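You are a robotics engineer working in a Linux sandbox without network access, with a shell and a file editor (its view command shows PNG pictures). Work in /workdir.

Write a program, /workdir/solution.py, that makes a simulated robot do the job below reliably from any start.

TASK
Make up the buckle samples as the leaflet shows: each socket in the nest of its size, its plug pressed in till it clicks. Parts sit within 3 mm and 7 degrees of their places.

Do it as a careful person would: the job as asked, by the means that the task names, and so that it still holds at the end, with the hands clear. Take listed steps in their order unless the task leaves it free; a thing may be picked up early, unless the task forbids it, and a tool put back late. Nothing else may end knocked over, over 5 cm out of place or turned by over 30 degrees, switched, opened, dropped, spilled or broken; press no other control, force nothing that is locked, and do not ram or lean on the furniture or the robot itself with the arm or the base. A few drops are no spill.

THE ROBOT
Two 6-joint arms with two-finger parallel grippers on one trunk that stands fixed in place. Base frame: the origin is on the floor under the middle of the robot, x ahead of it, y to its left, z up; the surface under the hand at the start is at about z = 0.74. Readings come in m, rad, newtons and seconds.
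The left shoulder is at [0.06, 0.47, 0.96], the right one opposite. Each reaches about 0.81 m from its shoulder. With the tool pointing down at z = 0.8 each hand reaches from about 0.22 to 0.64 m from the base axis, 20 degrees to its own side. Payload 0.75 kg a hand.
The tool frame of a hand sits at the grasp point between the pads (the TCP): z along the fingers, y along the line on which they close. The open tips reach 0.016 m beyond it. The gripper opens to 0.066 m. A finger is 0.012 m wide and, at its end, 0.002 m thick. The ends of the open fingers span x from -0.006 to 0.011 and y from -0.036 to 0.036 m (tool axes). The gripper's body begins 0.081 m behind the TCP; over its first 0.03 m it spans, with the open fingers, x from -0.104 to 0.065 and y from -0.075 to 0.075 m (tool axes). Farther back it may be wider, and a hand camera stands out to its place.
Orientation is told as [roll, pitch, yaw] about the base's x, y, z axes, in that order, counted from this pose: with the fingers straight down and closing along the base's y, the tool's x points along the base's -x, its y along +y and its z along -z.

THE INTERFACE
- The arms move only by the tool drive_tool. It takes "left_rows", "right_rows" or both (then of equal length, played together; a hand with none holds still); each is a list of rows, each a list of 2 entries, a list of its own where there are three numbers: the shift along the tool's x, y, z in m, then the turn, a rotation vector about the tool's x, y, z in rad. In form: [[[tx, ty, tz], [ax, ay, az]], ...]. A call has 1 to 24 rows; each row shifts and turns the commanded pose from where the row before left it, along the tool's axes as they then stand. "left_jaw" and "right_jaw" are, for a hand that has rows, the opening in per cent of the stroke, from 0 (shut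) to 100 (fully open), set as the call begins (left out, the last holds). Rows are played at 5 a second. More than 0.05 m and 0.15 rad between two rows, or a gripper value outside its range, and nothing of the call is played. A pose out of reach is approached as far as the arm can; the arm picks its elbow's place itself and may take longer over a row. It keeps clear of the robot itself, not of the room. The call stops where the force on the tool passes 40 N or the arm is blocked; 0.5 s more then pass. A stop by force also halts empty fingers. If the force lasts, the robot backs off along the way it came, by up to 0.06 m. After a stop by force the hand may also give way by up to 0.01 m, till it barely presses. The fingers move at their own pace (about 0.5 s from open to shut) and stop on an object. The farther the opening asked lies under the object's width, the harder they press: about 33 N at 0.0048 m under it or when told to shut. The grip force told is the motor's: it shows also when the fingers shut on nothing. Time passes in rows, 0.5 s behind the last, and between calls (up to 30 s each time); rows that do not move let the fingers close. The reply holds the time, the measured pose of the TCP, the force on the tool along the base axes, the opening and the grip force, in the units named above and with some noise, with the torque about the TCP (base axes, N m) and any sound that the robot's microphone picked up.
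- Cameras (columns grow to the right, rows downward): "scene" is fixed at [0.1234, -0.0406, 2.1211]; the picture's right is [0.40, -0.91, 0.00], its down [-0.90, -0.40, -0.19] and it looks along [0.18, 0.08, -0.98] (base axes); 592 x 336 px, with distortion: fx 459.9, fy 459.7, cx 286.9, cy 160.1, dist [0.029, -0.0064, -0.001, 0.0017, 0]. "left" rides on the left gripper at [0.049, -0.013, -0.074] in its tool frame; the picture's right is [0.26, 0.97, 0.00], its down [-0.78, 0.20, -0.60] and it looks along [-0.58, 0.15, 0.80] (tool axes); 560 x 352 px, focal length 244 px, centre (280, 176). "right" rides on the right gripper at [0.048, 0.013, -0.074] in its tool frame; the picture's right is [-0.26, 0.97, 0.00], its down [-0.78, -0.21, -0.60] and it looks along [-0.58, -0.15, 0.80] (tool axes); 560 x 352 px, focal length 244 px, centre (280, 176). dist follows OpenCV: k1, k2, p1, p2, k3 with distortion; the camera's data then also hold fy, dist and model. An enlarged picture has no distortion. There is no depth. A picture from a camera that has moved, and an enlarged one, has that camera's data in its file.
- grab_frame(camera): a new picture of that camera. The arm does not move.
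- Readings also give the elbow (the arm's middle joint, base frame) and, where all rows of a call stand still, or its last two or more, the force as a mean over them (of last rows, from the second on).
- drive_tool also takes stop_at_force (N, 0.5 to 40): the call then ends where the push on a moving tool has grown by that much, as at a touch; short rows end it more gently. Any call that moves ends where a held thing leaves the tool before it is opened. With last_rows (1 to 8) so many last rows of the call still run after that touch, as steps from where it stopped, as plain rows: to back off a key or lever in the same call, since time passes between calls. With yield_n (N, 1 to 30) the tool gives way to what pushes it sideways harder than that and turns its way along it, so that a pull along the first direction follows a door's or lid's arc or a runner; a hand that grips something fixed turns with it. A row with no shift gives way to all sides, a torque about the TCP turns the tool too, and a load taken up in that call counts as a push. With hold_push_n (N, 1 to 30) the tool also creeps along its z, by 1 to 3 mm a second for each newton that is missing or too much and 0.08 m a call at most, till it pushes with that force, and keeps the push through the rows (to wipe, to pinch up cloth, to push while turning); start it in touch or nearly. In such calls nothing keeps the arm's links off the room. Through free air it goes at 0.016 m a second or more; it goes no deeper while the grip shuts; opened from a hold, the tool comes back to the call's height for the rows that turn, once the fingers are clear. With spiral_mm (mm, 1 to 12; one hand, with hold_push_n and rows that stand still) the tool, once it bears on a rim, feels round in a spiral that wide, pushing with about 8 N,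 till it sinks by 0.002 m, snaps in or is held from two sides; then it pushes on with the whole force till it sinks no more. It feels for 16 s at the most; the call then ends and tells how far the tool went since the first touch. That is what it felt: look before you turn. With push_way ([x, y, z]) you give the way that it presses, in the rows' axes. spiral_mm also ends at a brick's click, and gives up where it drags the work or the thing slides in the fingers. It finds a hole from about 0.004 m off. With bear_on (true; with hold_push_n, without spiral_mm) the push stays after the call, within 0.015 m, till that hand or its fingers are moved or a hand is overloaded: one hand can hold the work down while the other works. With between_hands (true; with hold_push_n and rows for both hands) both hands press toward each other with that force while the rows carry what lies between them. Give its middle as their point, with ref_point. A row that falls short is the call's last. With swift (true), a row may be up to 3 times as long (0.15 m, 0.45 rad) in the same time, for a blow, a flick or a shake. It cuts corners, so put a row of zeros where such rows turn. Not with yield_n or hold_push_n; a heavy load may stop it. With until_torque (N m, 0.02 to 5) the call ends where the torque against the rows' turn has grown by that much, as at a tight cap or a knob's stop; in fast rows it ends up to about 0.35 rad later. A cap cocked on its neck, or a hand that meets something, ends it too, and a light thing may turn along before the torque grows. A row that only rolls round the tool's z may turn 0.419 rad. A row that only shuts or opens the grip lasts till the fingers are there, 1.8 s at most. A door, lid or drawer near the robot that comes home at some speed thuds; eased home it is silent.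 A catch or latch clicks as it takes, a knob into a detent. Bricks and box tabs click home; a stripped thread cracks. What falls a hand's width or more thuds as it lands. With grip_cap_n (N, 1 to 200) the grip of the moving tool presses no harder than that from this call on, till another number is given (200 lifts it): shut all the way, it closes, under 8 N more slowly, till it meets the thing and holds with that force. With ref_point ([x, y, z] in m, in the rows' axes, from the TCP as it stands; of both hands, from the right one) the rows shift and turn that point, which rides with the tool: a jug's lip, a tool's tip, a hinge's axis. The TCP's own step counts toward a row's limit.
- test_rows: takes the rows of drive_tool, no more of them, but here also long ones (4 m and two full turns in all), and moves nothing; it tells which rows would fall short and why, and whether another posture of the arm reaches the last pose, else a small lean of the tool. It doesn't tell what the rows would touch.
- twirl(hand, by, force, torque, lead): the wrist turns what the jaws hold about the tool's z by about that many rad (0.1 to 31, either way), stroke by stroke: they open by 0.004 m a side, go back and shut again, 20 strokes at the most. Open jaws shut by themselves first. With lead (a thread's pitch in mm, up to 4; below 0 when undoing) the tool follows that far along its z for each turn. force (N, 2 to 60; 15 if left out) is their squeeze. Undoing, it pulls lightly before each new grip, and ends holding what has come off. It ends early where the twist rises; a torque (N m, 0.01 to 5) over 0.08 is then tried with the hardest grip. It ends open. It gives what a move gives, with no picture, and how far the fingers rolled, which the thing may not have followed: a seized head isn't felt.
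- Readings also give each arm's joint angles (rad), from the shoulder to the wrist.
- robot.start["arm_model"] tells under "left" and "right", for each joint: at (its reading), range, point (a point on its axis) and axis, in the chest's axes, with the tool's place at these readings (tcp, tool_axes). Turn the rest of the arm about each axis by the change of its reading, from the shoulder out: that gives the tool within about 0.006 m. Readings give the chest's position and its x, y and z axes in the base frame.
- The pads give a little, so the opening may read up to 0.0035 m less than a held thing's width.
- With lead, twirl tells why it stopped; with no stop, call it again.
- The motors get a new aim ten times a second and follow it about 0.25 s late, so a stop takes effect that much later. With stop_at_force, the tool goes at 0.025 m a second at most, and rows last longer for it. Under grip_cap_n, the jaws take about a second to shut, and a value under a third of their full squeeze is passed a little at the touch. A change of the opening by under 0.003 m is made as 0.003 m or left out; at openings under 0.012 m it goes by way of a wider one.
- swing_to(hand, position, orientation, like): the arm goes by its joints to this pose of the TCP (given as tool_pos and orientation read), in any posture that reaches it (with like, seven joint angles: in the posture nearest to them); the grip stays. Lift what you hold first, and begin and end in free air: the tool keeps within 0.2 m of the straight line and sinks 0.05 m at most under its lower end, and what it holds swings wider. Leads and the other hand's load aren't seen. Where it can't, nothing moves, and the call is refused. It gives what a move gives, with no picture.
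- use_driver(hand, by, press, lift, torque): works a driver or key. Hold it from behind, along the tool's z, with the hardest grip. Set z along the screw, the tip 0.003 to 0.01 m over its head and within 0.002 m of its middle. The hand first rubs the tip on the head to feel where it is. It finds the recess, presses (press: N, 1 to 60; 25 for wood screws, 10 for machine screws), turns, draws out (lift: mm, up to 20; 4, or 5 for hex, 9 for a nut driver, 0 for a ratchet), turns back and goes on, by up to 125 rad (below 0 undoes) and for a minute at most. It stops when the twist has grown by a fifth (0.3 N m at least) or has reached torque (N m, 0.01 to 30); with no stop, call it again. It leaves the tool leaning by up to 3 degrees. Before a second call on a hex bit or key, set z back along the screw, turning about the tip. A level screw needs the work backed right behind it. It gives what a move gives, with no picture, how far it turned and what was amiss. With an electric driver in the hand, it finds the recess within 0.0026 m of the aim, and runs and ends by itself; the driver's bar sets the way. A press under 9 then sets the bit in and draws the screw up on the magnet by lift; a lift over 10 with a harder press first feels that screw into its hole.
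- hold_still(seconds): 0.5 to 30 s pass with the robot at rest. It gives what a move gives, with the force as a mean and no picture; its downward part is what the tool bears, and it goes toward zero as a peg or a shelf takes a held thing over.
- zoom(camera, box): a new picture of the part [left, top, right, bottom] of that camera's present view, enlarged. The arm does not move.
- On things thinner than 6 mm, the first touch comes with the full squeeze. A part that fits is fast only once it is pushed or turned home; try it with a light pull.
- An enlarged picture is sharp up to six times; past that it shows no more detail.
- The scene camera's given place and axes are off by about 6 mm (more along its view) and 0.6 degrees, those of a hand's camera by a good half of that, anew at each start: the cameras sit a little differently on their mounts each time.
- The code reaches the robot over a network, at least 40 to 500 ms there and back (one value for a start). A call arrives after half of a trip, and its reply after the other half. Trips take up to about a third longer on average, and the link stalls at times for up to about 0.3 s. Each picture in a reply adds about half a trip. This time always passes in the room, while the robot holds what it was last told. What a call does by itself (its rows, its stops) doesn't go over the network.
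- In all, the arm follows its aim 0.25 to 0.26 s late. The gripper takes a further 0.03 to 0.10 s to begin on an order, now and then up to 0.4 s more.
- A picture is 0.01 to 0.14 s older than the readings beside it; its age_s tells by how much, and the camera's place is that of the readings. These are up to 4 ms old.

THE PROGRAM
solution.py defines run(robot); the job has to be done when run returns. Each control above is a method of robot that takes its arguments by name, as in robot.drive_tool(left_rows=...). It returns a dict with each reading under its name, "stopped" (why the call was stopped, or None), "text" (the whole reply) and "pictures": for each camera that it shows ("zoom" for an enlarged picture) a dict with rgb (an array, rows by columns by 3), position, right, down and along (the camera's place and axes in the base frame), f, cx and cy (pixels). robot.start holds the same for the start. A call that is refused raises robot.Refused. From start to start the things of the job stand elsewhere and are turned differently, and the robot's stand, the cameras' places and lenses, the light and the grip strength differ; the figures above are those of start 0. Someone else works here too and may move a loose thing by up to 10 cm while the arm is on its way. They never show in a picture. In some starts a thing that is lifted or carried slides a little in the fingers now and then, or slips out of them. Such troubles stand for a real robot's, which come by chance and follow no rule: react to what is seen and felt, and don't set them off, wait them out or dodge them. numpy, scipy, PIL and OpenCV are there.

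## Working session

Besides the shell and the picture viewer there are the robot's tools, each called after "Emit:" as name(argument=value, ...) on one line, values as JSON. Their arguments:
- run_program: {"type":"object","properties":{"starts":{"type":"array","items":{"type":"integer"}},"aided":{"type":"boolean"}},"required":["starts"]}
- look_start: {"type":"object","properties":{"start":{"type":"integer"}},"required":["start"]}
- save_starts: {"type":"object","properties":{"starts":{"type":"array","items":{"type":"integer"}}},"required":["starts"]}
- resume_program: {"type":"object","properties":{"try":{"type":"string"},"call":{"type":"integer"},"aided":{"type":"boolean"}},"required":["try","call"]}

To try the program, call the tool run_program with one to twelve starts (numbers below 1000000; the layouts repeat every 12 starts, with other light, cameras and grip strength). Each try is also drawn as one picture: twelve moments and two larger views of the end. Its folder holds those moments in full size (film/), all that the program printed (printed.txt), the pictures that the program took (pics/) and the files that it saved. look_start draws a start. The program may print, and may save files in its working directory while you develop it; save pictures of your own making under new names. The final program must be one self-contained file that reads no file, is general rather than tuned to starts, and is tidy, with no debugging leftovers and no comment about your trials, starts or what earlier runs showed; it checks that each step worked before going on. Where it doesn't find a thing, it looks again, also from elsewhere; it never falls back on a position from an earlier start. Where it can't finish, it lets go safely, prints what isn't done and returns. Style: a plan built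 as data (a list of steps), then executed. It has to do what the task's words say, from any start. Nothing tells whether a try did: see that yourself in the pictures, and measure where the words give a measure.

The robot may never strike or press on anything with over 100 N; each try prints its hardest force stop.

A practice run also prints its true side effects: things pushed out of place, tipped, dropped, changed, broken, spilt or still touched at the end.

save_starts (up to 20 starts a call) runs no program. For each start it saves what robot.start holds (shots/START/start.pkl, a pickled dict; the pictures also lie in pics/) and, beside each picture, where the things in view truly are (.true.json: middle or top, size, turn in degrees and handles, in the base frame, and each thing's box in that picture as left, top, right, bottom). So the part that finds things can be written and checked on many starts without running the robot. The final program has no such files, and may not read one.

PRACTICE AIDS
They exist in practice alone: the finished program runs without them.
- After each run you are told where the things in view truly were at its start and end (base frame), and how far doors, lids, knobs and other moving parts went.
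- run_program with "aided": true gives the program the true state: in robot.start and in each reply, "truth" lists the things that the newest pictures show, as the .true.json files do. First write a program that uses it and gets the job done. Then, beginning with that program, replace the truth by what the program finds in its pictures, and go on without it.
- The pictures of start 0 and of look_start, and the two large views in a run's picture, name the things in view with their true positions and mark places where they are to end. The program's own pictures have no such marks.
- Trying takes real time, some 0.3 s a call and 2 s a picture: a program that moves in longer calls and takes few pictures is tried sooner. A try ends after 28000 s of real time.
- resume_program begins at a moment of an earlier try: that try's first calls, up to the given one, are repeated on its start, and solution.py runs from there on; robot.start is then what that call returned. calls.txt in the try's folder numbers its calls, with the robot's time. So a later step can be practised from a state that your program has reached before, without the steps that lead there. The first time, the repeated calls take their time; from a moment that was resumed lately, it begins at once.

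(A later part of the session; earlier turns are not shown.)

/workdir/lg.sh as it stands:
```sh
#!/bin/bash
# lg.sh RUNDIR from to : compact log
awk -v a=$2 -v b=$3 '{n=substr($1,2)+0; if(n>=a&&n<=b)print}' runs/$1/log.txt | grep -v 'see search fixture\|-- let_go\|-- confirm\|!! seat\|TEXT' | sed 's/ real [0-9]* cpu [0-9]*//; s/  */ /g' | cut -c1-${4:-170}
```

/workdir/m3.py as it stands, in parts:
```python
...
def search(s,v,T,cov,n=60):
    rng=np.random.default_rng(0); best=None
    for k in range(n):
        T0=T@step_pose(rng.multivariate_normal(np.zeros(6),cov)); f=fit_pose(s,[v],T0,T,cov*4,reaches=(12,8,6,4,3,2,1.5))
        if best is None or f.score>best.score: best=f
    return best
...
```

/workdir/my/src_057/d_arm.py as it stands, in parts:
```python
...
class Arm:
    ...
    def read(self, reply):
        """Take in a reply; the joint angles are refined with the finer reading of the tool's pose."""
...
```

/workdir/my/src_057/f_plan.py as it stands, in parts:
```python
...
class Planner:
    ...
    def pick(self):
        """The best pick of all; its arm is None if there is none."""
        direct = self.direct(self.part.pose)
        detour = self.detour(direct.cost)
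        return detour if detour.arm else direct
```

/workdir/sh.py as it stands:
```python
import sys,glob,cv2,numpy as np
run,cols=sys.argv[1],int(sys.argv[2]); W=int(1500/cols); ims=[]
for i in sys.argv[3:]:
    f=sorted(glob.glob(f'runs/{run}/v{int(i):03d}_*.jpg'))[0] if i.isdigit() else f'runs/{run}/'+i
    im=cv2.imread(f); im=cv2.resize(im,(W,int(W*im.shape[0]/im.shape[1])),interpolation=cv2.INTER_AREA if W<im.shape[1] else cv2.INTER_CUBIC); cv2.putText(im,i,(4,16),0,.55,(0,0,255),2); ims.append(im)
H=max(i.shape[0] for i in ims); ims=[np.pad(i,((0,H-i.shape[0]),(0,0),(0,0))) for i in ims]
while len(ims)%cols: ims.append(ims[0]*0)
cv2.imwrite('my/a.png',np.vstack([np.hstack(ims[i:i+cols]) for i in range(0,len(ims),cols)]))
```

Emit:
run_program(starts=[200,201,202,203,204,205,206,207,208,209,210,211], aided=false)

```text
start 200: the program ran to its end; ended at 1025 s after 575 calls; force stops 0; side effects: none; picture: runs/058_start200/film.png
truly, at the start (base frame, m): white buckle socket middle [0.442, 0.211, 0.76], turned -57.0 degrees; red buckle socket middle [0.317, 0.389, 0.761], turned -161.0 degrees; blue buckle socket middle [0.656, 0.212, 0.762], turned -163.0 degrees; green buckle socket middle [0.649, 0.491, 0.764], turned -88.0 degrees; black buckle socket middle [0.316, 0.16, 0.766], turned -41.0 degrees; white buckle plug middle [0.476, 0.282, 0.745], turned 141.0 degrees; red buckle plug middle [0.363, 0.045, 0.746], turned 124.0 degrees; blue buckle plug middle [0.648, -0.018, 0.778], turned -67.0 degrees; green buckle plug middle [0.515, -0.074, 0.777], turned -67.0 degrees; black buckle plug middle [0.604, -0.037, 0.774], turned -67.0 degrees; socket holder middle [0.529, 0.429, 0.748], turned -71.0 degrees; plug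 holder middle [0.559, -0.056, 0.758], turned -67.0 degrees
truly, at the end (base frame, m): white buckle socket middle [0.542, 0.331, 0.77], turned -90.0 degrees; red buckle socket middle [0.542, 0.279, 0.771], turned 90.0 degrees; blue buckle socket middle [0.542, 0.221, 0.772], turned 90.0 degrees; green buckle socket middle [0.542, 0.157, 0.774], turned 90.0 degrees; black buckle socket middle [0.542, 0.084, 0.776], turned 90.0 degrees; white buckle plug middle [0.542, 0.331, 0.79], turned 90.0 degrees; red buckle plug middle [0.542, 0.279, 0.791], turned 90.0 degrees; blue buckle plug middle [0.542, 0.221, 0.792], turned -90.0 degrees; green buckle plug middle [0.542, 0.157, 0.793], turned -90.0 degrees; black buckle plug middle [0.542, 0.084, 0.796], turned -90.0 degrees
Setback at the black plug into its socket: the black plug is not where it seemed to be.
All five buckles are made up.

start 201: the program ran to its end; ended at 1041 s after 560 calls; force stops 0; side effects: none; picture: runs/058_start201/film.png
truly, at the start (base frame, m): white buckle socket middle [0.476, 0.266, 0.76], turned 179.0 degrees; red buckle socket middle [0.597, 0.3, 0.761], turned 127.0 degrees; blue buckle socket middle [0.358, 0.261, 0.762], turned 176.0 degrees; green buckle socket middle [0.408, 0.143, 0.764], turned -155.0 degrees; black buckle socket middle [0.593, 0.098, 0.766], turned -87.0 degrees; white buckle plug middle [0.45, -0.174, 0.745], turned -60.0 degrees; red buckle plug middle [0.432, -0.094, 0.746], turned -103.0 degrees; blue buckle plug middle [0.641, -0.369, 0.778], turned -119.0 degrees; green buckle plug middle [0.515, -0.3, 0.777], turned -119.0 degrees; black buckle plug middle [0.599, -0.346, 0.774], turned -119.0 degrees; plug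 holder middle [0.557, -0.323, 0.758], turned -119.0 degrees; socket holder middle [0.551, 0.195, 0.748], turned -90.0 degrees
truly, at the end (base frame, m): white buckle socket middle [0.542, 0.081, 0.77], turned -90.0 degrees; red buckle socket middle [0.542, 0.029, 0.771], turned 90.0 degrees; blue buckle socket middle [0.542, -0.028, 0.772], turned 90.0 degrees; green buckle socket middle [0.542, -0.092, 0.774], turned -90.0 degrees; black buckle socket middle [0.542, -0.166, 0.776], turned -90.0 degrees; white buckle plug middle [0.542, 0.081, 0.79], turned 90.0 degrees; red buckle plug middle [0.542, 0.029, 0.791], turned 90.0 degrees; blue buckle plug middle [0.542, -0.028, 0.792], turned -90.0 degrees; green buckle plug middle [0.542, -0.092, 0.793], turned -90.0 degrees; black buckle plug middle [0.542, -0.166, 0.796], turned -90.0 degrees
Setback at the blue socket into the 32 mm nest: the blue socket is not where it seemed to be.
All five buckles are made up.

start 202: the program ran to its end; ended at 912 s after 534 calls; force stops 0; side effects: none; picture: runs/058_start202/film.png
truly, at the start (base frame, m): white buckle socket middle [0.427, -0.109, 0.76], turned 36.0 degrees; red buckle socket middle [0.348, 0.151, 0.761], turned -126.0 degrees; blue buckle socket middle [0.454, 0.091, 0.762], turned -60.0 degrees; green buckle socket middle [0.29, 0.151, 0.764], turned -110.0 degrees; black buckle socket middle [0.628, -0.13, 0.766], turned 4.0 degrees; white buckle plug middle [0.498, -0.231, 0.745], turned -91.0 degrees; red buckle plug middle [0.387, -0.218, 0.746], turned 34.0 degrees; blue buckle plug middle [0.61, -0.351, 0.778], turned -101.0 degrees; green buckle plug middle [0.468, -0.323, 0.777], turned -101.0 degrees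; black buckle plug middle [0.563, -0.342, 0.774], turned -101.0 degrees; plug holder middle [0.515, -0.332, 0.758], turned -101.0 degrees; socket holder middle [0.551, 0.195, 0.748], turned -90.0 degrees
truly, at the end (base frame, m): white buckle socket middle [0.542, 0.081, 0.77], turned 90.0 degrees; red buckle socket middle [0.542, 0.029, 0.771], turned 90.0 degrees; blue buckle socket middle [0.542, -0.028, 0.772], turned -90.0 degrees; green buckle socket middle [0.542, -0.093, 0.774], turned -90.0 degrees; black buckle socket middle [0.542, -0.166, 0.776], turned 90.0 degrees; white buckle plug middle [0.542, 0.081, 0.79], turned 90.0 degrees; red buckle plug middle [0.542, 0.029, 0.791], turned 90.0 degrees; blue buckle plug middle [0.542, -0.028, 0.792], turned -90.0 degrees; green buckle plug middle [0.542, -0.093, 0.793], turned -90.0 degrees; black buckle plug middle [0.542, -0.166, 0.796], turned -90.0 degrees
All five buckles are made up.

start 203: the program ran to its end; ended at 937 s after 629 calls; force stops 0; side effects: none; picture: runs/058_start203/film.png
truly, at the start (base frame, m): white buckle socket middle [0.309, 0.193, 0.76], turned 27.0 degrees; red buckle socket middle [0.401, 0.06, 0.761], turned -25.0 degrees; blue buckle socket middle [0.447, -0.023, 0.762], turned 112.0 degrees; green buckle socket middle [0.657, 0.1, 0.764], turned 96.0 degrees; black buckle socket middle [0.447, 0.156, 0.766], turned -166.0 degrees; white buckle plug middle [0.389, -0.117, 0.745], turned -157.0 degrees; red buckle plug middle [0.515, -0.275, 0.746], turned -84.0 degrees; blue buckle plug middle [0.683, -0.159, 0.778], turned -82.0 degrees; green buckle plug middle [0.54, -0.18, 0.777], turned -82.0 degrees; black buckle plug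 middle [0.635, -0.166, 0.774], turned -82.0 degrees; socket holder middle [0.551, 0.295, 0.748], turned -90.0 degrees; plug holder middle [0.588, -0.173, 0.758], turned -82.0 degrees
truly, at the end (base frame, m): white buckle socket middle [0.542, 0.181, 0.77], turned 90.0 degrees; red buckle socket middle [0.542, 0.13, 0.771], turned -90.0 degrees; blue buckle socket middle [0.542, 0.072, 0.772], turned 90.0 degrees; green buckle socket middle [0.542, 0.008, 0.774], turned 90.0 degrees; black buckle socket middle [0.542, -0.066, 0.776], turned 90.0 degrees; white buckle plug middle [0.542, 0.181, 0.79], turned 90.0 degrees; red buckle plug middle [0.542, 0.13, 0.791], turned 90.0 degrees; blue buckle plug middle [0.542, 0.072, 0.792], turned -90.0 degrees; green buckle plug middle [0.542, 0.008, 0.793], turned -90.0 degrees; black buckle plug middle [0.542, -0.066, 0.796], turned -90.0 degrees
All five buckles are made up.

start 204: the program ran to its end; ended at 876 s after 525 calls; force stops 0; side effects: none; picture: runs/058_start204/film.png
truly, at the start (base frame, m): white buckle socket middle [0.469, 0.38, 0.76], turned -75.0 degrees; red buckle socket middle [0.351, -0.051, 0.761], turned 15.0 degrees; blue buckle socket middle [0.432, 0.101, 0.762], turned 35.0 degrees; green buckle socket middle [0.416, -0.035, 0.764], turned -74.0 degrees; black buckle socket middle [0.622, -0.068, 0.766], turned 150.0 degrees; white buckle plug middle [0.587, 0.053, 0.745], turned 9.0 degrees; red buckle plug middle [0.294, -0.113, 0.746], turned 38.0 degrees; blue buckle plug middle [0.498, -0.265, 0.778], turned -113.0 degrees; green buckle plug middle [0.366, -0.208, 0.777], turned -113.0 degrees; black buckle plug middle [0.454, -0.246, 0.774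], turned -113.0 degrees; socket holder middle [0.551, 0.245, 0.748], turned -90.0 degrees; plug holder middle [0.41, -0.227, 0.758], turned -113.0 degrees
truly, at the end (base frame, m): white buckle socket middle [0.542, 0.131, 0.77], turned -90.0 degrees; blue buckle socket middle [0.542, 0.021, 0.772], turned -90.0 degrees; green buckle socket middle [0.542, -0.043, 0.774], turned -90.0 degrees; black buckle socket middle [0.542, -0.115, 0.776], turned 90.0 degrees; white buckle plug middle [0.542, 0.131, 0.79], turned 89.0 degrees; red buckle plug middle [0.542, 0.079, 0.791], turned 89.0 degrees; blue buckle plug middle [0.542, 0.021, 0.792], turned -90.0 degrees; green buckle plug middle [0.542, -0.043, 0.793], turned 90.0 degrees; black buckle plug middle [0.542, -0.115, 0.796], turned -90.0 degrees
All five buckles are made up.

start 205: the program ran to its end; ended at 963 s after 598 calls; force stops 0; side effects: none; picture: runs/058_start205/film.png
truly, at the start (base frame, m): white buckle socket middle [0.572, 0.309, 0.76], turned 37.0 degrees; red buckle socket middle [0.651, -0.044, 0.761], turned -126.0 degrees; blue buckle socket middle [0.417, 0.047, 0.762], turned 42.0 degrees; green buckle socket middle [0.371, 0.083, 0.764], turned -86.0 degrees; black buckle socket middle [0.632, 0.269, 0.766], turned 72.0 degrees; white buckle plug middle [0.396, -0.315, 0.745], turned 134.0 degrees; red buckle plug middle [0.477, -0.071, 0.746], turned -5.0 degrees; blue buckle plug middle [0.677, -0.281, 0.778], turned -86.0 degrees; green buckle plug middle [0.533, -0.29, 0.777], turned -86.0 degrees; black buckle plug middle [0.629, -0.284, 0.774], turned -86.0 degrees; socket holder middle [0.551, 0.195, 0.748], turned -90.0 degrees
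truly, at the end (base frame, m): white buckle socket middle [0.542, 0.081, 0.77], turned 89.0 degrees; red buckle socket middle [0.542, 0.03, 0.771], turned 90.0 degrees; blue buckle socket middle [0.542, -0.028, 0.772], turned 90.0 degrees; green buckle socket middle [0.542, -0.093, 0.774], turned -90.0 degrees; black buckle socket middle [0.542, -0.166, 0.776], turned 90.0 degrees; white buckle plug middle [0.542, 0.081, 0.79], turned 89.0 degrees; red buckle plug middle [0.542, 0.03, 0.791], turned 90.0 degrees; blue buckle plug middle [0.542, -0.028, 0.792], turned -90.0 degrees; green buckle plug middle [0.542, -0.093, 0.793], turned -90.0 degrees; black buckle plug middle [0.542, -0.166, 0.796], turned -90.0 degrees
All five buckles are made up.

start 206: the program ran to its end; ended at 1163 s after 650 calls; force stops 0; side effects: none; picture: runs/058_start206/film.png
truly, at the start (base frame, m): white buckle socket middle [0.607, 0.077, 0.76], turned -16.0 degrees; red buckle socket middle [0.388, 0.151, 0.761], turned -53.0 degrees; blue buckle socket middle [0.458, 0.097, 0.762], turned -90.0 degrees; green buckle socket middle [0.643, 0.026, 0.764], turned -9.0 degrees; black buckle socket middle [0.329, 0.273, 0.766], turned 25.0 degrees; white buckle plug middle [0.706, -0.212, 0.745], turned -85.0 degrees; red buckle plug middle [0.354, -0.006, 0.746], turned 29.0 degrees; blue buckle plug middle [0.561, -0.257, 0.778], turned -74.0 degrees; green buckle plug middle [0.422, -0.295, 0.777], turned -74.0 degrees; black buckle plug middle [0.514, -0.27, 0.774], turned -74.0 degrees; socket holder middle [0.551, 0.245, 0.748], turned -90.0 degrees; plug holder middle [0.468, -0.282, 0.758], turned -74.0 degrees
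truly, at the end (base frame, m): white buckle socket middle [0.542, 0.131, 0.77], turned -90.0 degrees; red buckle socket middle [0.542, 0.08, 0.771], turned -90.0 degrees; blue buckle socket middle [0.542, 0.022, 0.772], turned -90.0 degrees; green buckle socket middle [0.542, -0.042, 0.774], turned 90.0 degrees; black buckle socket middle [0.542, -0.116, 0.776], turned -90.0 degrees; white buckle plug middle [0.542, 0.131, 0.79], turned 90.0 degrees; red buckle plug middle [0.542, 0.08, 0.791], turned 89.0 degrees; blue buckle plug middle [0.542, 0.022, 0.792], turned -90.0 degrees; green buckle plug middle [0.542, -0.042, 0.793], turned 90.0 degrees; black buckle plug middle [0.542, -0.116, 0.796], turned -90.0 degrees
Setback at the red plug into its socket: the red plug is not where it seemed to be.
All five buckles are made up.

start 207: the program ran to its end; ended at 1124 s after 669 calls; force stops 0; side effects: none; picture: runs/058_start207/film.png
truly, at the start (base frame, m): white buckle socket middle [0.43, -0.019, 0.76], turned 54.0 degrees; red buckle socket middle [0.438, 0.129, 0.761], turned 158.0 degrees; blue buckle socket middle [0.506, 0.359, 0.762], turned 36.0 degrees; green buckle socket middle [0.29, 0.099, 0.764], turned 148.0 degrees; black buckle socket middle [0.63, 0.146, 0.766], turned -64.0 degrees; white buckle plug middle [0.621, -0.03, 0.745], turned -165.0 degrees; red buckle plug middle [0.41, -0.256, 0.746], turned 179.0 degrees; blue buckle plug middle [0.661, -0.274, 0.778], turned -102.0 degrees; green buckle plug middle [0.52, -0.243, 0.777], turned -102.0 degrees; black buckle plug middle [0.614, -0.264, 0.774], turned -102.0 degrees; socket holder middle [0.551, 0.245, 0.748], turned -90.0 degrees
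truly, at the end (base frame, m): white buckle socket middle [0.542, 0.131, 0.77], turned 90.0 degrees; red buckle socket middle [0.542, 0.079, 0.771], turned 90.0 degrees; blue buckle socket middle [0.542, 0.021, 0.772], turned 90.0 degrees; green buckle socket middle [0.542, -0.043, 0.774], turned -90.0 degrees; black buckle socket middle [0.542, -0.116, 0.776], turned -90.0 degrees; white buckle plug middle [0.542, 0.131, 0.79], turned 90.0 degrees; red buckle plug middle [0.542, 0.079, 0.791], turned 90.0 degrees; blue buckle plug middle [0.542, 0.021, 0.792], turned -90.0 degrees; green buckle plug middle [0.542, -0.043, 0.793], turned -90.0 degrees; black buckle plug middle [0.542, -0.116, 0.796], turned -90.0 degrees
All five buckles are made up.

start 208: the program ran to its end; ended at 842 s after 566 calls; force stops 0; side effects: none; picture: runs/058_start208/film.png
truly, at the start (base frame, m): white buckle socket middle [0.609, 0.065, 0.76], turned -110.0 degrees; red buckle socket middle [0.377, 0.191, 0.761], turned -99.0 degrees; blue buckle socket middle [0.51, 0.368, 0.762], turned -158.0 degrees; green buckle socket middle [0.617, -0.029, 0.764], turned -41.0 degrees; black buckle socket middle [0.472, -0.004, 0.766], turned 112.0 degrees; white buckle plug middle [0.483, -0.102, 0.745], turned 175.0 degrees; red buckle plug middle [0.463, -0.361, 0.746], turned -88.0 degrees; blue buckle plug middle [0.589, -0.244, 0.778], turned -77.0 degrees; green buckle plug middle [0.449, -0.278, 0.777], turned -77.0 degrees; black buckle plug middle [0.542, -0.255, 0.774], turned -77.0 degrees; socket holder middle [0.551, 0.245, 0.748], turned -90.0 degrees; plug holder middle [0.495, -0.267, 0.758], turned -77.0 degrees; buckle leaflet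 middle [0.769, -0.081, 0.873], turned -93.0 degrees
truly, at the end (base frame, m): white buckle socket middle [0.542, 0.131, 0.77], turned -90.0 degrees; red buckle socket middle [0.542, 0.079, 0.771], turned -90.0 degrees; blue buckle socket middle [0.542, 0.022, 0.772], turned -90.0 degrees; green buckle socket middle [0.542, -0.042, 0.774], turned -90.0 degrees; black buckle socket middle [0.542, -0.116, 0.776], turned 90.0 degrees; white buckle plug middle [0.542, 0.131, 0.79], turned 90.0 degrees; red buckle plug middle [0.542, 0.079, 0.791], turned -90.0 degrees; blue buckle plug middle [0.542, 0.022, 0.792], turned -90.0 degrees; green buckle plug middle [0.542, -0.042, 0.793], turned 90.0 degrees; black buckle plug middle [0.542, -0.116, 0.796], turned -90.0 degrees
All five buckles are made up.

start 209: the program ran to its end; ended at 1088 s after 633 calls; force stops 0; side effects: none; picture: runs/058_start209/film.png
truly, at the start (base frame, m): white buckle socket middle [0.445, -0.025, 0.76], turned 40.0 degrees; red buckle socket middle [0.638, 0.006, 0.761], turned -44.0 degrees; blue buckle socket middle [0.344, 0.075, 0.762], turned 176.0 degrees; green buckle socket middle [0.613, 0.089, 0.764], turned 107.0 degrees; black buckle socket middle [0.287, 0.212, 0.766], turned -26.0 degrees; white buckle plug middle [0.49, -0.271, 0.745], turned 85.0 degrees; red buckle plug middle [0.422, 0.106, 0.746], turned 121.0 degrees; blue buckle plug middle [0.66, -0.174, 0.778], turned -90.0 degrees; green buckle plug middle [0.516, -0.174, 0.777], turned -90.0 degrees; black buckle plug middle [0.612, -0.174, 0.774], turned -90.0 degrees; plug holder middle [0.564, -0.174, 0.758], turned -90.0 degrees; socket holder middle [0.551, 0.295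, 0.748], turned -90.0 degrees
truly, at the end (base frame, m): white buckle socket middle [0.542, 0.181, 0.77], turned 90.0 degrees; red buckle socket middle [0.542, 0.129, 0.771], turned -90.0 degrees; blue buckle socket middle [0.542, 0.072, 0.772], turned 90.0 degrees; green buckle socket middle [0.542, 0.007, 0.774], turned -90.0 degrees; black buckle socket middle [0.542, -0.066, 0.776], turned -90.0 degrees; white buckle plug middle [0.542, 0.181, 0.79], turned 90.0 degrees; red buckle plug middle [0.542, 0.129, 0.791], turned 90.0 degrees; blue buckle plug middle [0.542, 0.072, 0.792], turned -90.0 degrees; green buckle plug middle [0.542, 0.007, 0.793], turned -89.0 degrees; black buckle plug middle [0.542, -0.066, 0.796], turned -90.0 degrees
All five buckles are made up.

start 210: the program ran to its end; ended at 880 s after 574 calls; force stops 0; side effects: none; picture: runs/058_start210/film.png
truly, at the start (base frame, m): white buckle socket middle [0.61, 0.13, 0.76], turned 150.0 degrees; red buckle socket middle [0.671, 0.15, 0.761], turned 143.0 degrees; blue buckle socket middle [0.463, 0.028, 0.762], turned -54.0 degrees; green buckle socket middle [0.37, 0.273, 0.764], turned 132.0 degrees; black buckle socket middle [0.352, 0.129, 0.766], turned 31.0 degrees; white buckle plug middle [0.383, -0.27, 0.745], turned 10.0 degrees; red buckle plug middle [0.431, -0.096, 0.746], turned -7.0 degrees; blue buckle plug middle [0.645, -0.193, 0.778], turned -65.0 degrees; green buckle plug middle [0.515, -0.255, 0.777], turned -65.0 degrees; black buckle plug middle [0.602, -0.214, 0.774], turned -65.0 degrees; socket holder middle [0.551, 0.245, 0.748], turned -90.0 degrees
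truly, at the end (base frame, m): white buckle socket middle [0.542, 0.131, 0.77], turned 90.0 degrees; red buckle socket middle [0.542, 0.079, 0.771], turned 90.0 degrees; blue buckle socket middle [0.542, 0.022, 0.772], turned -90.0 degrees; green buckle socket middle [0.542, -0.043, 0.774], turned -90.0 degrees; black buckle socket middle [0.542, -0.116, 0.776], turned 90.0 degrees; white buckle plug middle [0.542, 0.131, 0.79], turned 90.0 degrees; red buckle plug middle [0.542, 0.079, 0.791], turned 90.0 degrees; blue buckle plug middle [0.542, 0.022, 0.792], turned -90.0 degrees; green buckle plug middle [0.542, -0.043, 0.793], turned -90.0 degrees; black buckle plug middle [0.542, -0.116, 0.796], turned -90.0 degrees
All five buckles are made up.

start 211: the program ran to its end; ended at 1124 s after 679 calls; force stops 0; side effects: none; picture: runs/058_start211/film.png
truly, at the start (base frame, m): white buckle socket middle [0.374, 0.113, 0.76], turned 83.0 degrees; red buckle socket middle [0.663, 0.412, 0.761], turned -76.0 degrees; blue buckle socket middle [0.452, 0.398, 0.762], turned -11.0 degrees; green buckle socket middle [0.455, 0.205, 0.764], turned 30.0 degrees; black buckle socket middle [0.404, 0.055, 0.766], turned -151.0 degrees; white buckle plug middle [0.636, -0.057, 0.745], turned 74.0 degrees; red buckle plug middle [0.425, -0.102, 0.746], turned -31.0 degrees; blue buckle plug middle [0.633, -0.223, 0.778], turned -88.0 degrees; green buckle plug middle [0.489, -0.227, 0.777], turned -88.0 degrees; black buckle plug middle [0.585, -0.224, 0.774], turned -88.0 degrees; socket holder middle [0.551, 0.295, 0.748], turned -90.0 degrees
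truly, at the end (base frame, m): white buckle socket middle [0.542, 0.181, 0.77], turned 90.0 degrees; red buckle socket middle [0.542, 0.129, 0.771], turned -90.0 degrees; blue buckle socket middle [0.542, 0.072, 0.772], turned -90.0 degrees; green buckle socket middle [0.542, 0.008, 0.774], turned 90.0 degrees; black buckle socket middle [0.542, -0.066, 0.776], turned -90.0 degrees; white buckle plug middle [0.542, 0.181, 0.79], turned 90.0 degrees; red buckle plug middle [0.542, 0.129, 0.791], turned 90.0 degrees; blue buckle plug middle [0.542, 0.072, 0.792], turned -91.0 degrees; green buckle plug middle [0.542, 0.008, 0.793], turned -90.0 degrees; black buckle plug middle [0.542, -0.066, 0.796], turned -90.0 degrees
Setback at the blue socket into the 32 mm nest: the left arm cannot reach so far.
All five buckles are made up.
```

View /workdir/runs/058_start211/film.png

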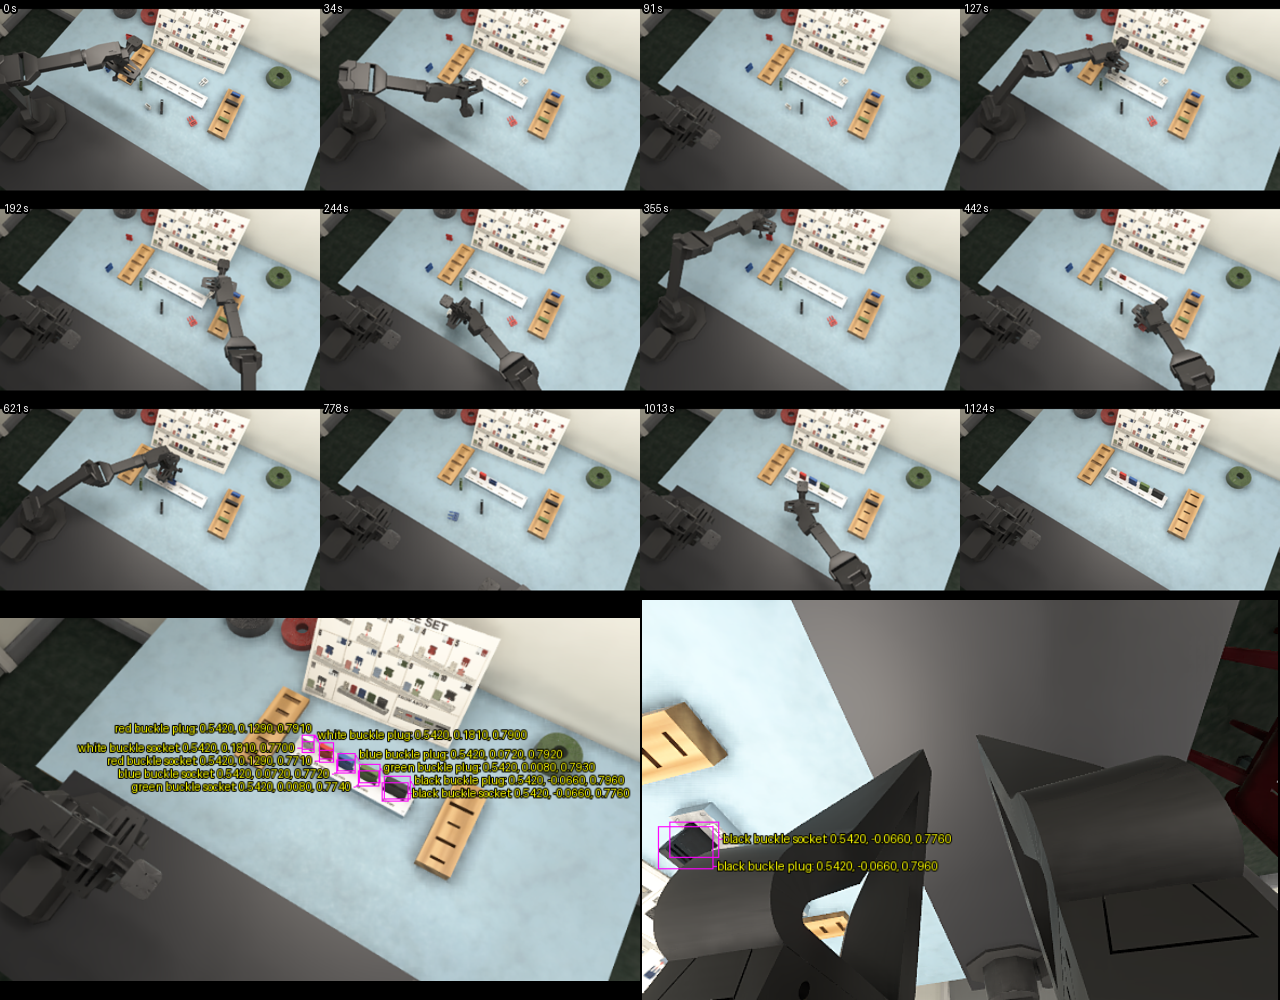

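```bash
cd /workdir && cp -r src my/src_058 && for s in 200 201 206 211; do echo == $s; grep -n -B14 -A6 '!! seat' runs/058_start$s/log.txt | grep -v 'TEXT' | sed 's/ real [0-9]* cpu [0-9]*//; s/  */ /g' | cut -c1-190; done
```

```text
== 200
336-c503 v157 see_held fit black plug 0.72 567 [-0.0 0.1 0.2 | 0.5 0.1 0.1]
337-c503 v158 see_held search black plug 0.83 553 [-0.1 -0.3 0.5 | -0.5 0.0 0.1]
338-c503 -- set_down
339-c507 v159 see_held fit black plug 0.43 522 [0.3 -1.3 -0.1 | -2.0 -0.5 -0.0]
340-c507 v160 see_held search black plug 0.85 517 [0.1 -2.4 -0.1 | -2.5 -0.0 0.3]
341-c509 -- let_go
342-c510 jaws 72.8 -> 66.0, 0 N
343-c522 v161 stock t1.5 missing [] eye [ 0.22 -0.09 1.71]
344-c522 PICK black plug left E skew0 op+6 [40 hi q 1.11 0.91 0.38 1.71 0.54] [50 lo q 0.79 1.42 1.20 0.69 -1.77] c2.3 t0.0 at [0.38 0.161 0.747] up 1
345-c524 v162 see search black plug 0.79 814 [-0.9 -0.8 0.1 | -0.1 0.1 -0.1]
346-c524 -- take
347-c526 v163 see search black plug 0.03 816 [-0.5 -0.2 -0.4 | 0.0 0.1 -0.0]
348-c526 !! take Setback the black plug is not where it seemed to be
349-c526 !! move Setback the black plug is not where it seemed to be
350:c526 !! seat Setback the black plug is not where it seemed to be
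351-c526 -- recover
352-c526 -- let_go
353-c527 jaws 74.0 -> 66.0, 0 N
354-c528 -- seat black plug
355-c528 -- seat black socket
356-c539 v164 stock t1.6 missing [] eye [ 0.22 -0.09 1.71]
== 201
158-c229 jaws 41.8 -> 41.8, 0 N
159-c230 -- confirm
160-c231 v79 see search fixture 0.92 310 [-0.1 0.0 -0.3 | 0.0 0.0 -0.0]
161-c232 v80 see search red plug 0.95 256 [0.3 0.7 -0.7 | -0.0 0.0 0.2]
162-c232 -- seat blue socket
163-c243 v81 stock t5.2 missing [] eye [0.3 0.19 1.76]
164-c243 PICK blue socket left E skew0 op+12 [5 hi q 0.41 1.98 0.09 0.81 0.80] fetch c3.0 t0.0 at [0.359 0.26 0.762] up 2
165-c245 v82 see search blue socket 0.74 229 [-0.2 -4.0 0.8 | -10.4 2.1 -7.7]
166-c245 v83 see search blue socket 0.61 224 [3.6 -6.1 -1.6 | 8.5 8.9 -12.7]
167-c245 v84 see search blue socket 0.41 498 [-2.6 -1.2 0.0 | -8.6 6.0 -0.5]
168-c245 -- take
169-c247 v85 see search blue socket 0.33 422 [-0.2 -0.1 -0.4 | 0.2 0.2 -0.1]
170-c247 !! take Setback the blue socket is not where it seemed to be
171-c247 !! move Setback the blue socket is not where it seemed to be
172:c247 !! seat Setback the blue socket is not where it seemed to be
173-c247 -- recover
174-c247 -- let_go
175-c248 jaws 61.8 -> 61.8, 0 N
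176-c249 -- seat blue socket
177-c258 v86 stock t5.3 missing [] eye [0.3 0.19 1.76]
178-c263 v87 stock t0.3 missing [] eye [0.41 0.42 1.1 ]
== 206
138-c245 -- let_go
139-c246 jaws 18.1 -> 17.9, 0 N
140-c247 -- confirm
141-c248 v72 see search fixture 0.88 337 [-0.4 0.4 -0.2 | 0.0 -0.0 0.1]
142-c249 v73 see search red socket 0.79 214 [-0.5 0.1 -0.8 | -0.1 0.1 0.4]
143-c249 -- seat red plug
144-c249 -- seat red socket
145-c261 v74 stock t4.7 missing [] eye [ 0.13 -0.04 1.76]
146-c261 PICK red plug left E skew0 op+12 [0 lo q 1.06 0.84 -0.00 1.24 0.05] fetch c3.9 t0.0 at [ 0.356 -0.004 0.746] up 1
147-c264 v75 see search red plug 0.80 511 [-0.3 0.7 1.8 | -0.2 0.1 0.0]
148-c264 -- take
149-c266 v76 see search red plug 0.01 533 [-0.3 0.1 0.2 | -0.0 -0.0 -0.0]
150-c266 !! take Setback the red plug is not where it seemed to be
151-c266 !! move Setback the red plug is not where it seemed to be
152:c266 !! seat Setback the red plug is not where it seemed to be
153-c266 -- recover
154-c266 -- let_go
155-c267 jaws 55.0 -> 54.9, 0 N
156-c268 -- seat red plug
157-c268 -- seat red socket
158-c280 v77 stock t5.1 missing [] eye [ 0.13 -0.04 1.76]
== 211
225-c360 v111 see_held search blue socket 0.74 180 [0.2 0.2 0.3 | 0.2 0.1 -0.1]
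226-c361 v112 see search fixture 0.69 185 [0.1 0.0 0.2 | 0.0 -0.0 0.0]
227-c365 home_in [0.4 -1.6 1.9 | -0.3 0.0 0.2]
228-c366 forced [-2. 0. -3.] miss [ 1.7 -0.6 -0.6] read [-6.7, 6.1, 8.4] CLICK
229-c367 forced [-1.5 0. -3. ] miss [ 0.9 -1.3 -0.8] read [-10.0, 7.6, 3.0] CLICK
230-c367 ENTER False slant 5
231-c370 v113 see_held fit blue socket 0.74 183 [-0.0 0.3 -0.1 | 0.6 0.0 0.3]
232-c370 v114 see_held search blue socket 0.76 181 [0.1 -0.5 0.1 | -1.2 0.2 0.0]
233-c371 v115 see search fixture 0.70 182 [0.1 0.3 0.1 | 0.1 -0.0 0.0]
234-c373 home_in [0.3 -0.7 0.8 | -0.1 0.1 0.1]
235-c374 forced [-2. 0. -3.] miss [-0.9 -1.2 -1.1] read [2.9, -0.1, 10.5] CLICK
236-c374 !! insert Setback the left arm cannot reach so far
237-c374 !! insert Setback the left arm cannot reach so far
238-c374 !! move Setback the left arm cannot reach so far
239:c374 !! seat Setback the left arm cannot reach so far
240-c374 -- recover
241-c375 -- set_down
242-c380 v116 see_held fit blue socket 0.74 183 [-0.0 -0.2 0.0 | -0.5 -0.0 -0.3]
243-c380 v117 see_held search blue socket 0.79 183 [0.1 -0.2 0.3 | -0.8 0.1 -0.5]
244-c382 -- let_go
245-c383 jaws 24.5 -> 24.5, 0 N
```

```bash
cd /workdir && ./lg.sh 058_start201 243 300 190; echo; ./lg.sh 058_start211 335 420 190; grep -E '^c3(5[5-9]|6|7[0-5])' runs/058_start211/trace.txt | awk 'length($1)==4' ; python3 sh.py 058_start201 3 82 83 84 85 86 87
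```

```text
c243 v81 stock t5.2 missing [] eye [0.3 0.19 1.76]
c243 PICK blue socket left E skew0 op+12 [5 hi q 0.41 1.98 0.09 0.81 0.80] fetch c3.0 t0.0 at [0.359 0.26 0.762] up 2
c245 v82 see search blue socket 0.74 229 [-0.2 -4.0 0.8 | -10.4 2.1 -7.7]
c245 v83 see search blue socket 0.61 224 [3.6 -6.1 -1.6 | 8.5 8.9 -12.7]
c245 v84 see search blue socket 0.41 498 [-2.6 -1.2 0.0 | -8.6 6.0 -0.5]
c245 -- take
c247 v85 see search blue socket 0.33 422 [-0.2 -0.1 -0.4 | 0.2 0.2 -0.1]
c247 !! take Setback the blue socket is not where it seemed to be
c247 !! move Setback the blue socket is not where it seemed to be
c247 -- recover
c248 jaws 61.8 -> 61.8, 0 N
c249 -- seat blue socket
c258 v86 stock t5.3 missing [] eye [0.3 0.19 1.76]
c263 v87 stock t0.3 missing [] eye [0.41 0.42 1.1 ]
c263 PICK blue socket left F skew0 op+12 [0 hi q 0.40 2.03 -0.00 0.72 -0.58] fetch c3.2 t0.0 at [0.36 0.261 0.762] up 2
c265 v88 see search blue socket 0.82 313 [-0.8 -0.7 -0.5 | -0.0 0.2 -3.7]
c265 -- take
c267 v89 see search blue socket 0.80 336 [0.4 -0.4 -0.0 | 0.2 0.3 0.1]
c268 home_in [0.8 -0.1 0.4 | -0.2 0.0 0.1]
c269 home_in [-0.5 -0.9 -0.7 | -0.1 -0.0 -0.1]
c270 jaws 0.0 -> 10.6, 33 N
c272 v90 see_held fit blue socket 0.83 241 [-0.1 0.2 0.2 | 1.0 0.0 -0.0]
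c272 v91 see_held search blue socket 0.83 241 [-0.1 0.2 0.3 | 1.1 -0.0 -0.0]
c272 -- set_down
c276 v92 see_held fit blue socket 0.81 241 [-0.0 -0.1 0.1 | -0.2 -0.1 0.1]
c276 v93 see_held search blue socket 0.81 241 [-0.0 -0.1 0.2 | -0.2 -0.1 0.1]
c279 jaws 24.6 -> 24.6, 0 N
c290 v94 stock t4.5 missing [] eye [0.3 0.19 1.76]
c290 PICK blue socket right F skew0 op+12 [35 lo q 1.02 0.95 0.42 0.65 -0.71] [35 lo q 1.06 0.83 0.61 0.97 -1.26] c0.8 t0.0 at [0.299 0.159 0.762] up 2
c293 v95 see search blue socket 0.91 302 [0.8 0.4 0.6 | 0.2 -0.2 -0.6]
c293 -- take
c295 v96 see search blue socket 0.88 328 [0.4 -1.0 0.2 | -0.2 -0.3 -0.1]
c296 home_in [0.0 -0.1 -0.6 | 0.0 0.2 0.2]
c297 home_in [0.4 -0.1 -0.7 | 0.1 0.1 0.1]
c298 jaws 0.0 -> 10.6, 33 N
c300 v97 see_held fit blue socket 0.84 279 [-0.5 -0.1 0.1 | -0.1 0.2 -0.3]
c300 v98 see_held search blue socket 0.85 280 [-0.8 0.0 0.5 | -0.2 -0.3 -0.2]
c300 -- insert

c339 home_in [-0.0 0.5 -1.9 | 0.1 0.0 0.0]
c340 forced [-2. 0. -3.] miss [ 0.6 -1.1 -0.5] read [-8.4, 7.5, 9.4] CLICK
c341 forced [-1.5 0. -3. ] miss [ 0.7 -1.8 -0.1] read [-10.6, 7.1, 1.2] CLICK
c341 ENTER False slant 5
c344 v104 see_held fit blue socket 0.80 183 [0.1 -0.1 0.1 | -0.0 0.2 -0.1]
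c344 v105 see_held search blue socket 0.76 211 [0.1 0.3 0.2 | 1.2 0.2 0.0]
c346 home_in [-0.2 0.6 1.1 | 0.1 -0.3 -0.3]
c347 forced [-2. 0. -3.] miss [ 0.6 -0.8 -0.5] read [-6.2, 6.4, 10.6] CLICK
c348 forced [-1.5 0. -3. ] miss [-0.7 -1.4 -0.7] read [-5.7, 4.6, 5.6] CLICK
c348 ENTER False slant 5
c351 v107 see_held fit blue socket 0.74 183 [-0.1 -0.1 -0.2 | -0.2 -0.2 -0.1]
c351 v108 see_held search blue socket 0.77 182 [0.0 -0.2 0.0 | -0.5 -0.0 -0.1]
c355 home_in [0.0 -0.1 1.2 | 0.0 -0.0 0.1]
c356 forced [-2. 0. -3.] miss [ 0.5 -1. -1. ] read [-6.4, 5.9, 9.8] CLICK
c357 forced [-1.5 0. -3. ] miss [-0.6 -1.5 -1.1] read [-10.3, 6.8, 5.0] CLICK
c357 ENTER False slant 5
c360 v110 see_held fit blue socket 0.71 184 [0.1 0.1 0.0 | 0.1 -0.0 -0.0]
c360 v111 see_held search blue socket 0.74 180 [0.2 0.2 0.3 | 0.2 0.1 -0.1]
c365 home_in [0.4 -1.6 1.9 | -0.3 0.0 0.2]
c366 forced [-2. 0. -3.] miss [ 1.7 -0.6 -0.6] read [-6.7, 6.1, 8.4] CLICK
c367 forced [-1.5 0. -3. ] miss [ 0.9 -1.3 -0.8] read [-10.0, 7.6, 3.0] CLICK
c367 ENTER False slant 5
c370 v113 see_held fit blue socket 0.74 183 [-0.0 0.3 -0.1 | 0.6 0.0 0.3]
c370 v114 see_held search blue socket 0.76 181 [0.1 -0.5 0.1 | -1.2 0.2 0.0]
c373 home_in [0.3 -0.7 0.8 | -0.1 0.1 0.1]
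c374 forced [-2. 0. -3.] miss [-0.9 -1.2 -1.1] read [2.9, -0.1, 10.5] CLICK
c374 !! insert Setback the left arm cannot reach so far
c374 !! insert Setback the left arm cannot reach so far
c374 !! move Setback the left arm cannot reach so far
c374 -- recover
c375 -- set_down
c380 v116 see_held fit blue socket 0.74 183 [-0.0 -0.2 0.0 | -0.5 -0.0 -0.3]
c380 v117 see_held search blue socket 0.79 183 [0.1 -0.2 0.3 | -0.8 0.1 -0.5]
c383 jaws 24.5 -> 24.5, 0 N
c385 jaws 32.5 -> 32.5, 0 N
c386 -- seat blue socket
c396 v118 stock t4.3 missing [] eye [ 0.04 -0.13 1.91]
c396 PICK blue socket left F skew0 op+12 [25 lo q 0.47 1.98 -0.72 0.59 1.65] [25 lo q 1.02 0.85 -0.42 1.07 1.18] c1.7 t0.0 at [0.3 0.114 0.762] up 2
c399 v119 see search blue socket 0.86 292 [-0.6 2.0 -0.7 | 0.5 -0.0 0.9]
c399 -- take
c401 v120 see search blue socket 0.84 320 [-0.2 -0.3 0.4 | 0.1 0.3 -0.1]
c402 home_in [0.1 0.9 0.2 | -0.3 -0.1 -0.3]
c403 home_in [-0.4 1.1 0.4 | 0.1 -0.1 -0.2]
c404 jaws 0.0 -> 10.7, 33 N
c406 v121 see_held fit blue socket 0.84 270 [0.3 0.2 0.4 | 1.2 0.2 -0.1]
c406 v122 see_held search blue socket 0.85 270 [0.4 0.2 0.5 | 1.3 0.2 -0.2]
c406 -- insert
c410 v123 see_held fit blue socket 0.84 271 [-0.0 -0.0 0.0 | -0.1 -0.7 0.0]
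c410 v124 see_held search blue socket 0.84 271 [-0.0 -0.0 0.0 | -0.1 -0.8 0.0]
c413 v126 see_held fit blue socket 0.78 270 [-0.0 -0.1 -0.0 | -0.2 0.1 0.1]
c413 v127 see_held search blue socket 0.78 270 [-0.0 -0.1 -0.0 | -0.2 0.2 0.1]
c415 home_in [0.3 -0.7 -0.7 | -0.1 -0.1 0.0]
c416 forced [-2. 0. -3.] miss [ 0.1 -0.1 -8.5] read [-3.2, 2.8, 5.0] CLICK
c416 ENTER True slant 5
c417 forced [-0. -0. -4.] miss [ -0.3 -0.1 -13.4] read [-11.0, 5.9, 7.7] 
c418 forced [ -0. -0. -10.] miss [ -0.6 -0.5 -13.7] read [-8.1, 4.8, 13.8] 
c419 PRESSED True
c420 jaws 18.5 -> 18.5, 0 N
c355 l 2 q -0.604 1.009 0.763 -0.239 1.210 -2.171 p 0.538 0.086 0.817 F 2 -0 2 w 10.5
c356 l 19 q -0.604 1.000 0.805 -0.241 1.164 -2.168 p 0.539 0.086 0.811 F -6 6 10 w 10.5
c357 l 9 q -0.576 1.203 0.400 -0.300 1.471 -2.185 p 0.543 0.085 0.813 F -10 7 5 w 10.5
c358 l 4 q -0.576 1.194 0.403 -0.300 1.480 -2.185 p 0.543 0.087 0.817 F -1 2 -4 w 10.5
c359 l 3 q -0.604 1.009 0.754 -0.237 1.215 -2.171 p 0.540 0.085 0.820 F 18 -11 -3 w 10.5
c362 l 2 q -0.604 1.009 0.759 -0.239 1.210 -2.171 p 0.540 0.086 0.819 F 2 -2 2 w 10.5
c363 l 2 q -0.600 1.009 0.761 -0.241 1.210 -2.171 p 0.541 0.087 0.818 F -0 0 1 w 10.5
c364 l 2 q -0.600 1.009 0.763 -0.241 1.210 -2.171 p 0.540 0.087 0.818 F -2 1 1 w 10.5
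c365 l 2 q -0.600 1.009 0.761 -0.237 1.208 -2.171 p 0.541 0.087 0.818 F -9 6 0 w 10.5
c366 l 19 q -0.602 0.995 0.812 -0.241 1.164 -2.162 p 0.538 0.087 0.811 F -7 6 8 w 10.5
c367 l 9 q -0.574 1.190 0.421 -0.300 1.463 -2.176 p 0.543 0.087 0.813 F -10 8 3 w 10.5
c368 l 3 q -0.574 1.168 0.447 -0.300 1.454 -2.178 p 0.544 0.087 0.819 F 11 -8 -4 w 10.5
c369 l 3 q -0.607 1.018 0.745 -0.241 1.218 -2.166 p 0.539 0.083 0.818 F 18 -12 -3 w 10.5
c372 l 2 q -0.602 1.033 0.712 -0.246 1.241 -2.169 p 0.541 0.084 0.819 F -15 10 1 w 10.5
c373 l 2 q -0.602 1.031 0.721 -0.246 1.237 -2.168 p 0.540 0.085 0.817 F 10 -7 -0 w 10.5
c374 l 19 q -0.604 1.021 0.761 -0.246 1.199 -2.164 p 0.539 0.085 0.811 F 3 -0 10 w 10.5
c375 l 11 q -0.606 0.979 0.700 -0.237 1.304 -2.185 p 0.538 0.084 0.854 F 1 -0 -6 w 10.5
```

View /workdir/my/a.png

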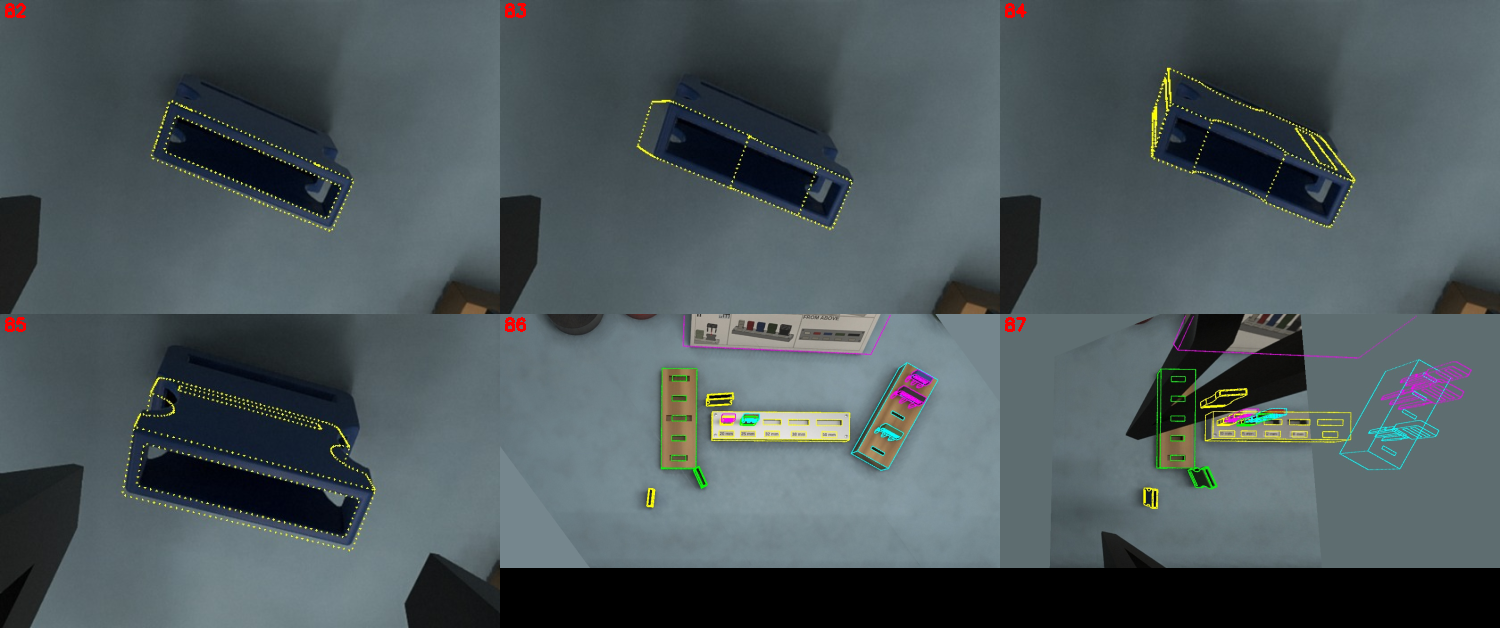

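```bash
cd /workdir && cat > st4.py <<'EOF'
import re,glob,sys,collections
rows=[]
for pat in sys.argv[1:]:
  for d in sorted(glob.glob('runs/'+pat)):
    try: L=open(d+'/log.txt').read().split('\n')
    except: continue
    cur=None
    for l in L:
        if ' PICK ' in l: pick=l
        if '-- insert' in l:
            m=re.findall(r'\[(\d+) (\w+) q ([^\]]*)\]',pick)
            cur=dict(d=d[5:],name=' '.join(pick.split()[2:4]),ax=pick.split()[5],q=[float(v) for v in m[-1][2].split()],lean=int(m[-1][0]),n=0,ok=False,c=re.search(r' c([\d.]+) t',pick).group(1),call=l.split()[0]); rows.append(cur)
        if cur and 'ENTER' in l: cur['n']+=1
        if cur and 'PRESSED True' in l: cur['ok']=True
b=collections.defaultdict(list)
for r in rows: b[(r['name'].split()[1],min(int(r['q'][1]*20)/20,0.95))].append(r)
for k in sorted(b): print(k,len(b[k]),collections.Counter(r['n'] for r in b[k]).most_common(),'fail',sum(not r['ok'] for r in b[k]))
for r in rows:
    if r['n']!=1 or not r['ok']: print(r)
EOF
python3 st4.py '050_*' '057_*' '058_*'; grep -c -- '-- finish' runs/058_*/log.txt | tr '\n' ' '; grep -h END runs/058_*/log.txt
```

```text
('plug', 0.75) 3 [(1, 3)] fail 0
('plug', 0.8) 33 [(1, 32), (4, 1)] fail 0
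('plug', 0.85) 23 [(1, 23)] fail 0
('plug', 0.9) 8 [(1, 8)] fail 0
('plug', 0.95) 83 [(1, 82), (2, 1)] fail 0
('socket', 0.75) 18 [(1, 16), (2, 1), (4, 1)] fail 1
('socket', 0.8) 19 [(1, 19)] fail 0
('socket', 0.85) 40 [(1, 38), (2, 2)] fail 0
('socket', 0.9) 8 [(1, 8)] fail 0
('socket', 0.95) 66 [(1, 62), (2, 4)] fail 0
{'d': '050_start27', 'name': 'black socket', 'ax': 'F', 'q': [0.98, 0.86, 0.16, 1.22, -1.03], 'lean': 10, 'n': 2, 'ok': True, 'c': '0.5', 'call': 'c573'}
{'d': '050_start28', 'name': 'green socket', 'ax': 'E', 'q': [0.95, 1.07, -0.77, 0.8, 1.35], 'lean': 40, 'n': 2, 'ok': True, 'c': '2.0', 'call': 'c397'}
{'d': '050_start29', 'name': 'green socket', 'ax': 'F', 'q': [1.11, 0.79, 0.83, 0.9, -1.38], 'lean': 45, 'n': 2, 'ok': True, 'c': '1.5', 'call': 'c440'}
{'d': '050_start29', 'name': 'green plug', 'ax': 'E', 'q': [1.08, 0.8, -0.81, 0.95, -1.77], 'lean': 45, 'n': 4, 'ok': True, 'c': '1.2', 'call': 'c492'}
{'d': '050_start33', 'name': 'red socket', 'ax': 'E', 'q': [0.99, 1.05, 0.91, 0.79, 1.65], 'lean': 45, 'n': 2, 'ok': True, 'c': '1.7', 'call': 'c170'}
{'d': '057_start100', 'name': 'white plug', 'ax': 'E', 'q': [0.74, 1.58, 1.37, 0.61, 1.21], 'lean': 50, 'n': 2, 'ok': True, 'c': '0.9', 'call': 'c147'}
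{'d': '057_start171', 'name': 'white socket', 'ax': 'E', 'q': [0.9, 1.04, 0.19, 1.0, -0.76], 'lean': 15, 'n': 2, 'ok': True, 'c': '0.1', 'call': 'c42'}
{'d': '058_start203', 'name': 'green socket', 'ax': 'E', 'q': [1.09, 0.89, -0.98, 0.88, -1.6], 'lean': 50, 'n': 2, 'ok': True, 'c': '1.5', 'call': 'c438'}
{'d': '058_start208', 'name': 'white socket', 'ax': 'E', 'q': [0.78, 1.35, 0.55, 0.69, -1.11], 'lean': 30, 'n': 2, 'ok': True, 'c': '0.4', 'call': 'c64'}
{'d': '058_start211', 'name': 'blue socket', 'ax': 'F', 'q': [1.05, 0.78, -0.32, 1.14, -2.04], 'lean': 20, 'n': 4, 'ok': False, 'c': '1.1', 'call': 'c327'}
runs/058_start200/log.txt:0 runs/058_start201/log.txt:0 runs/058_start202/log.txt:0 runs/058_start203/log.txt:0 runs/058_start204/log.txt:0 runs/058_start205/log.txt:0 runs/058_start206/log.txt:0 runs/058_start207/log.txt:0 runs/058_start208/log.txt:0 runs/058_start209/log.txt:0 runs/058_start210/log.txt:0 runs/058_start211/log.txt:0 c575 END real 1036 cpu 160
c560 END real 1016 cpu 155
c534 END real 948 cpu 139
c629 END real 1003 cpu 160
c525 END real 927 cpu 142
c598 END real 1031 cpu 174
c650 END real 1048 cpu 160
c669 END real 1063 cpu 164
c566 END real 940 cpu 147
c633 END real 1040 cpu 165
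c574 END real 950 cpu 151
c679 END real 1067 cpu 167
```

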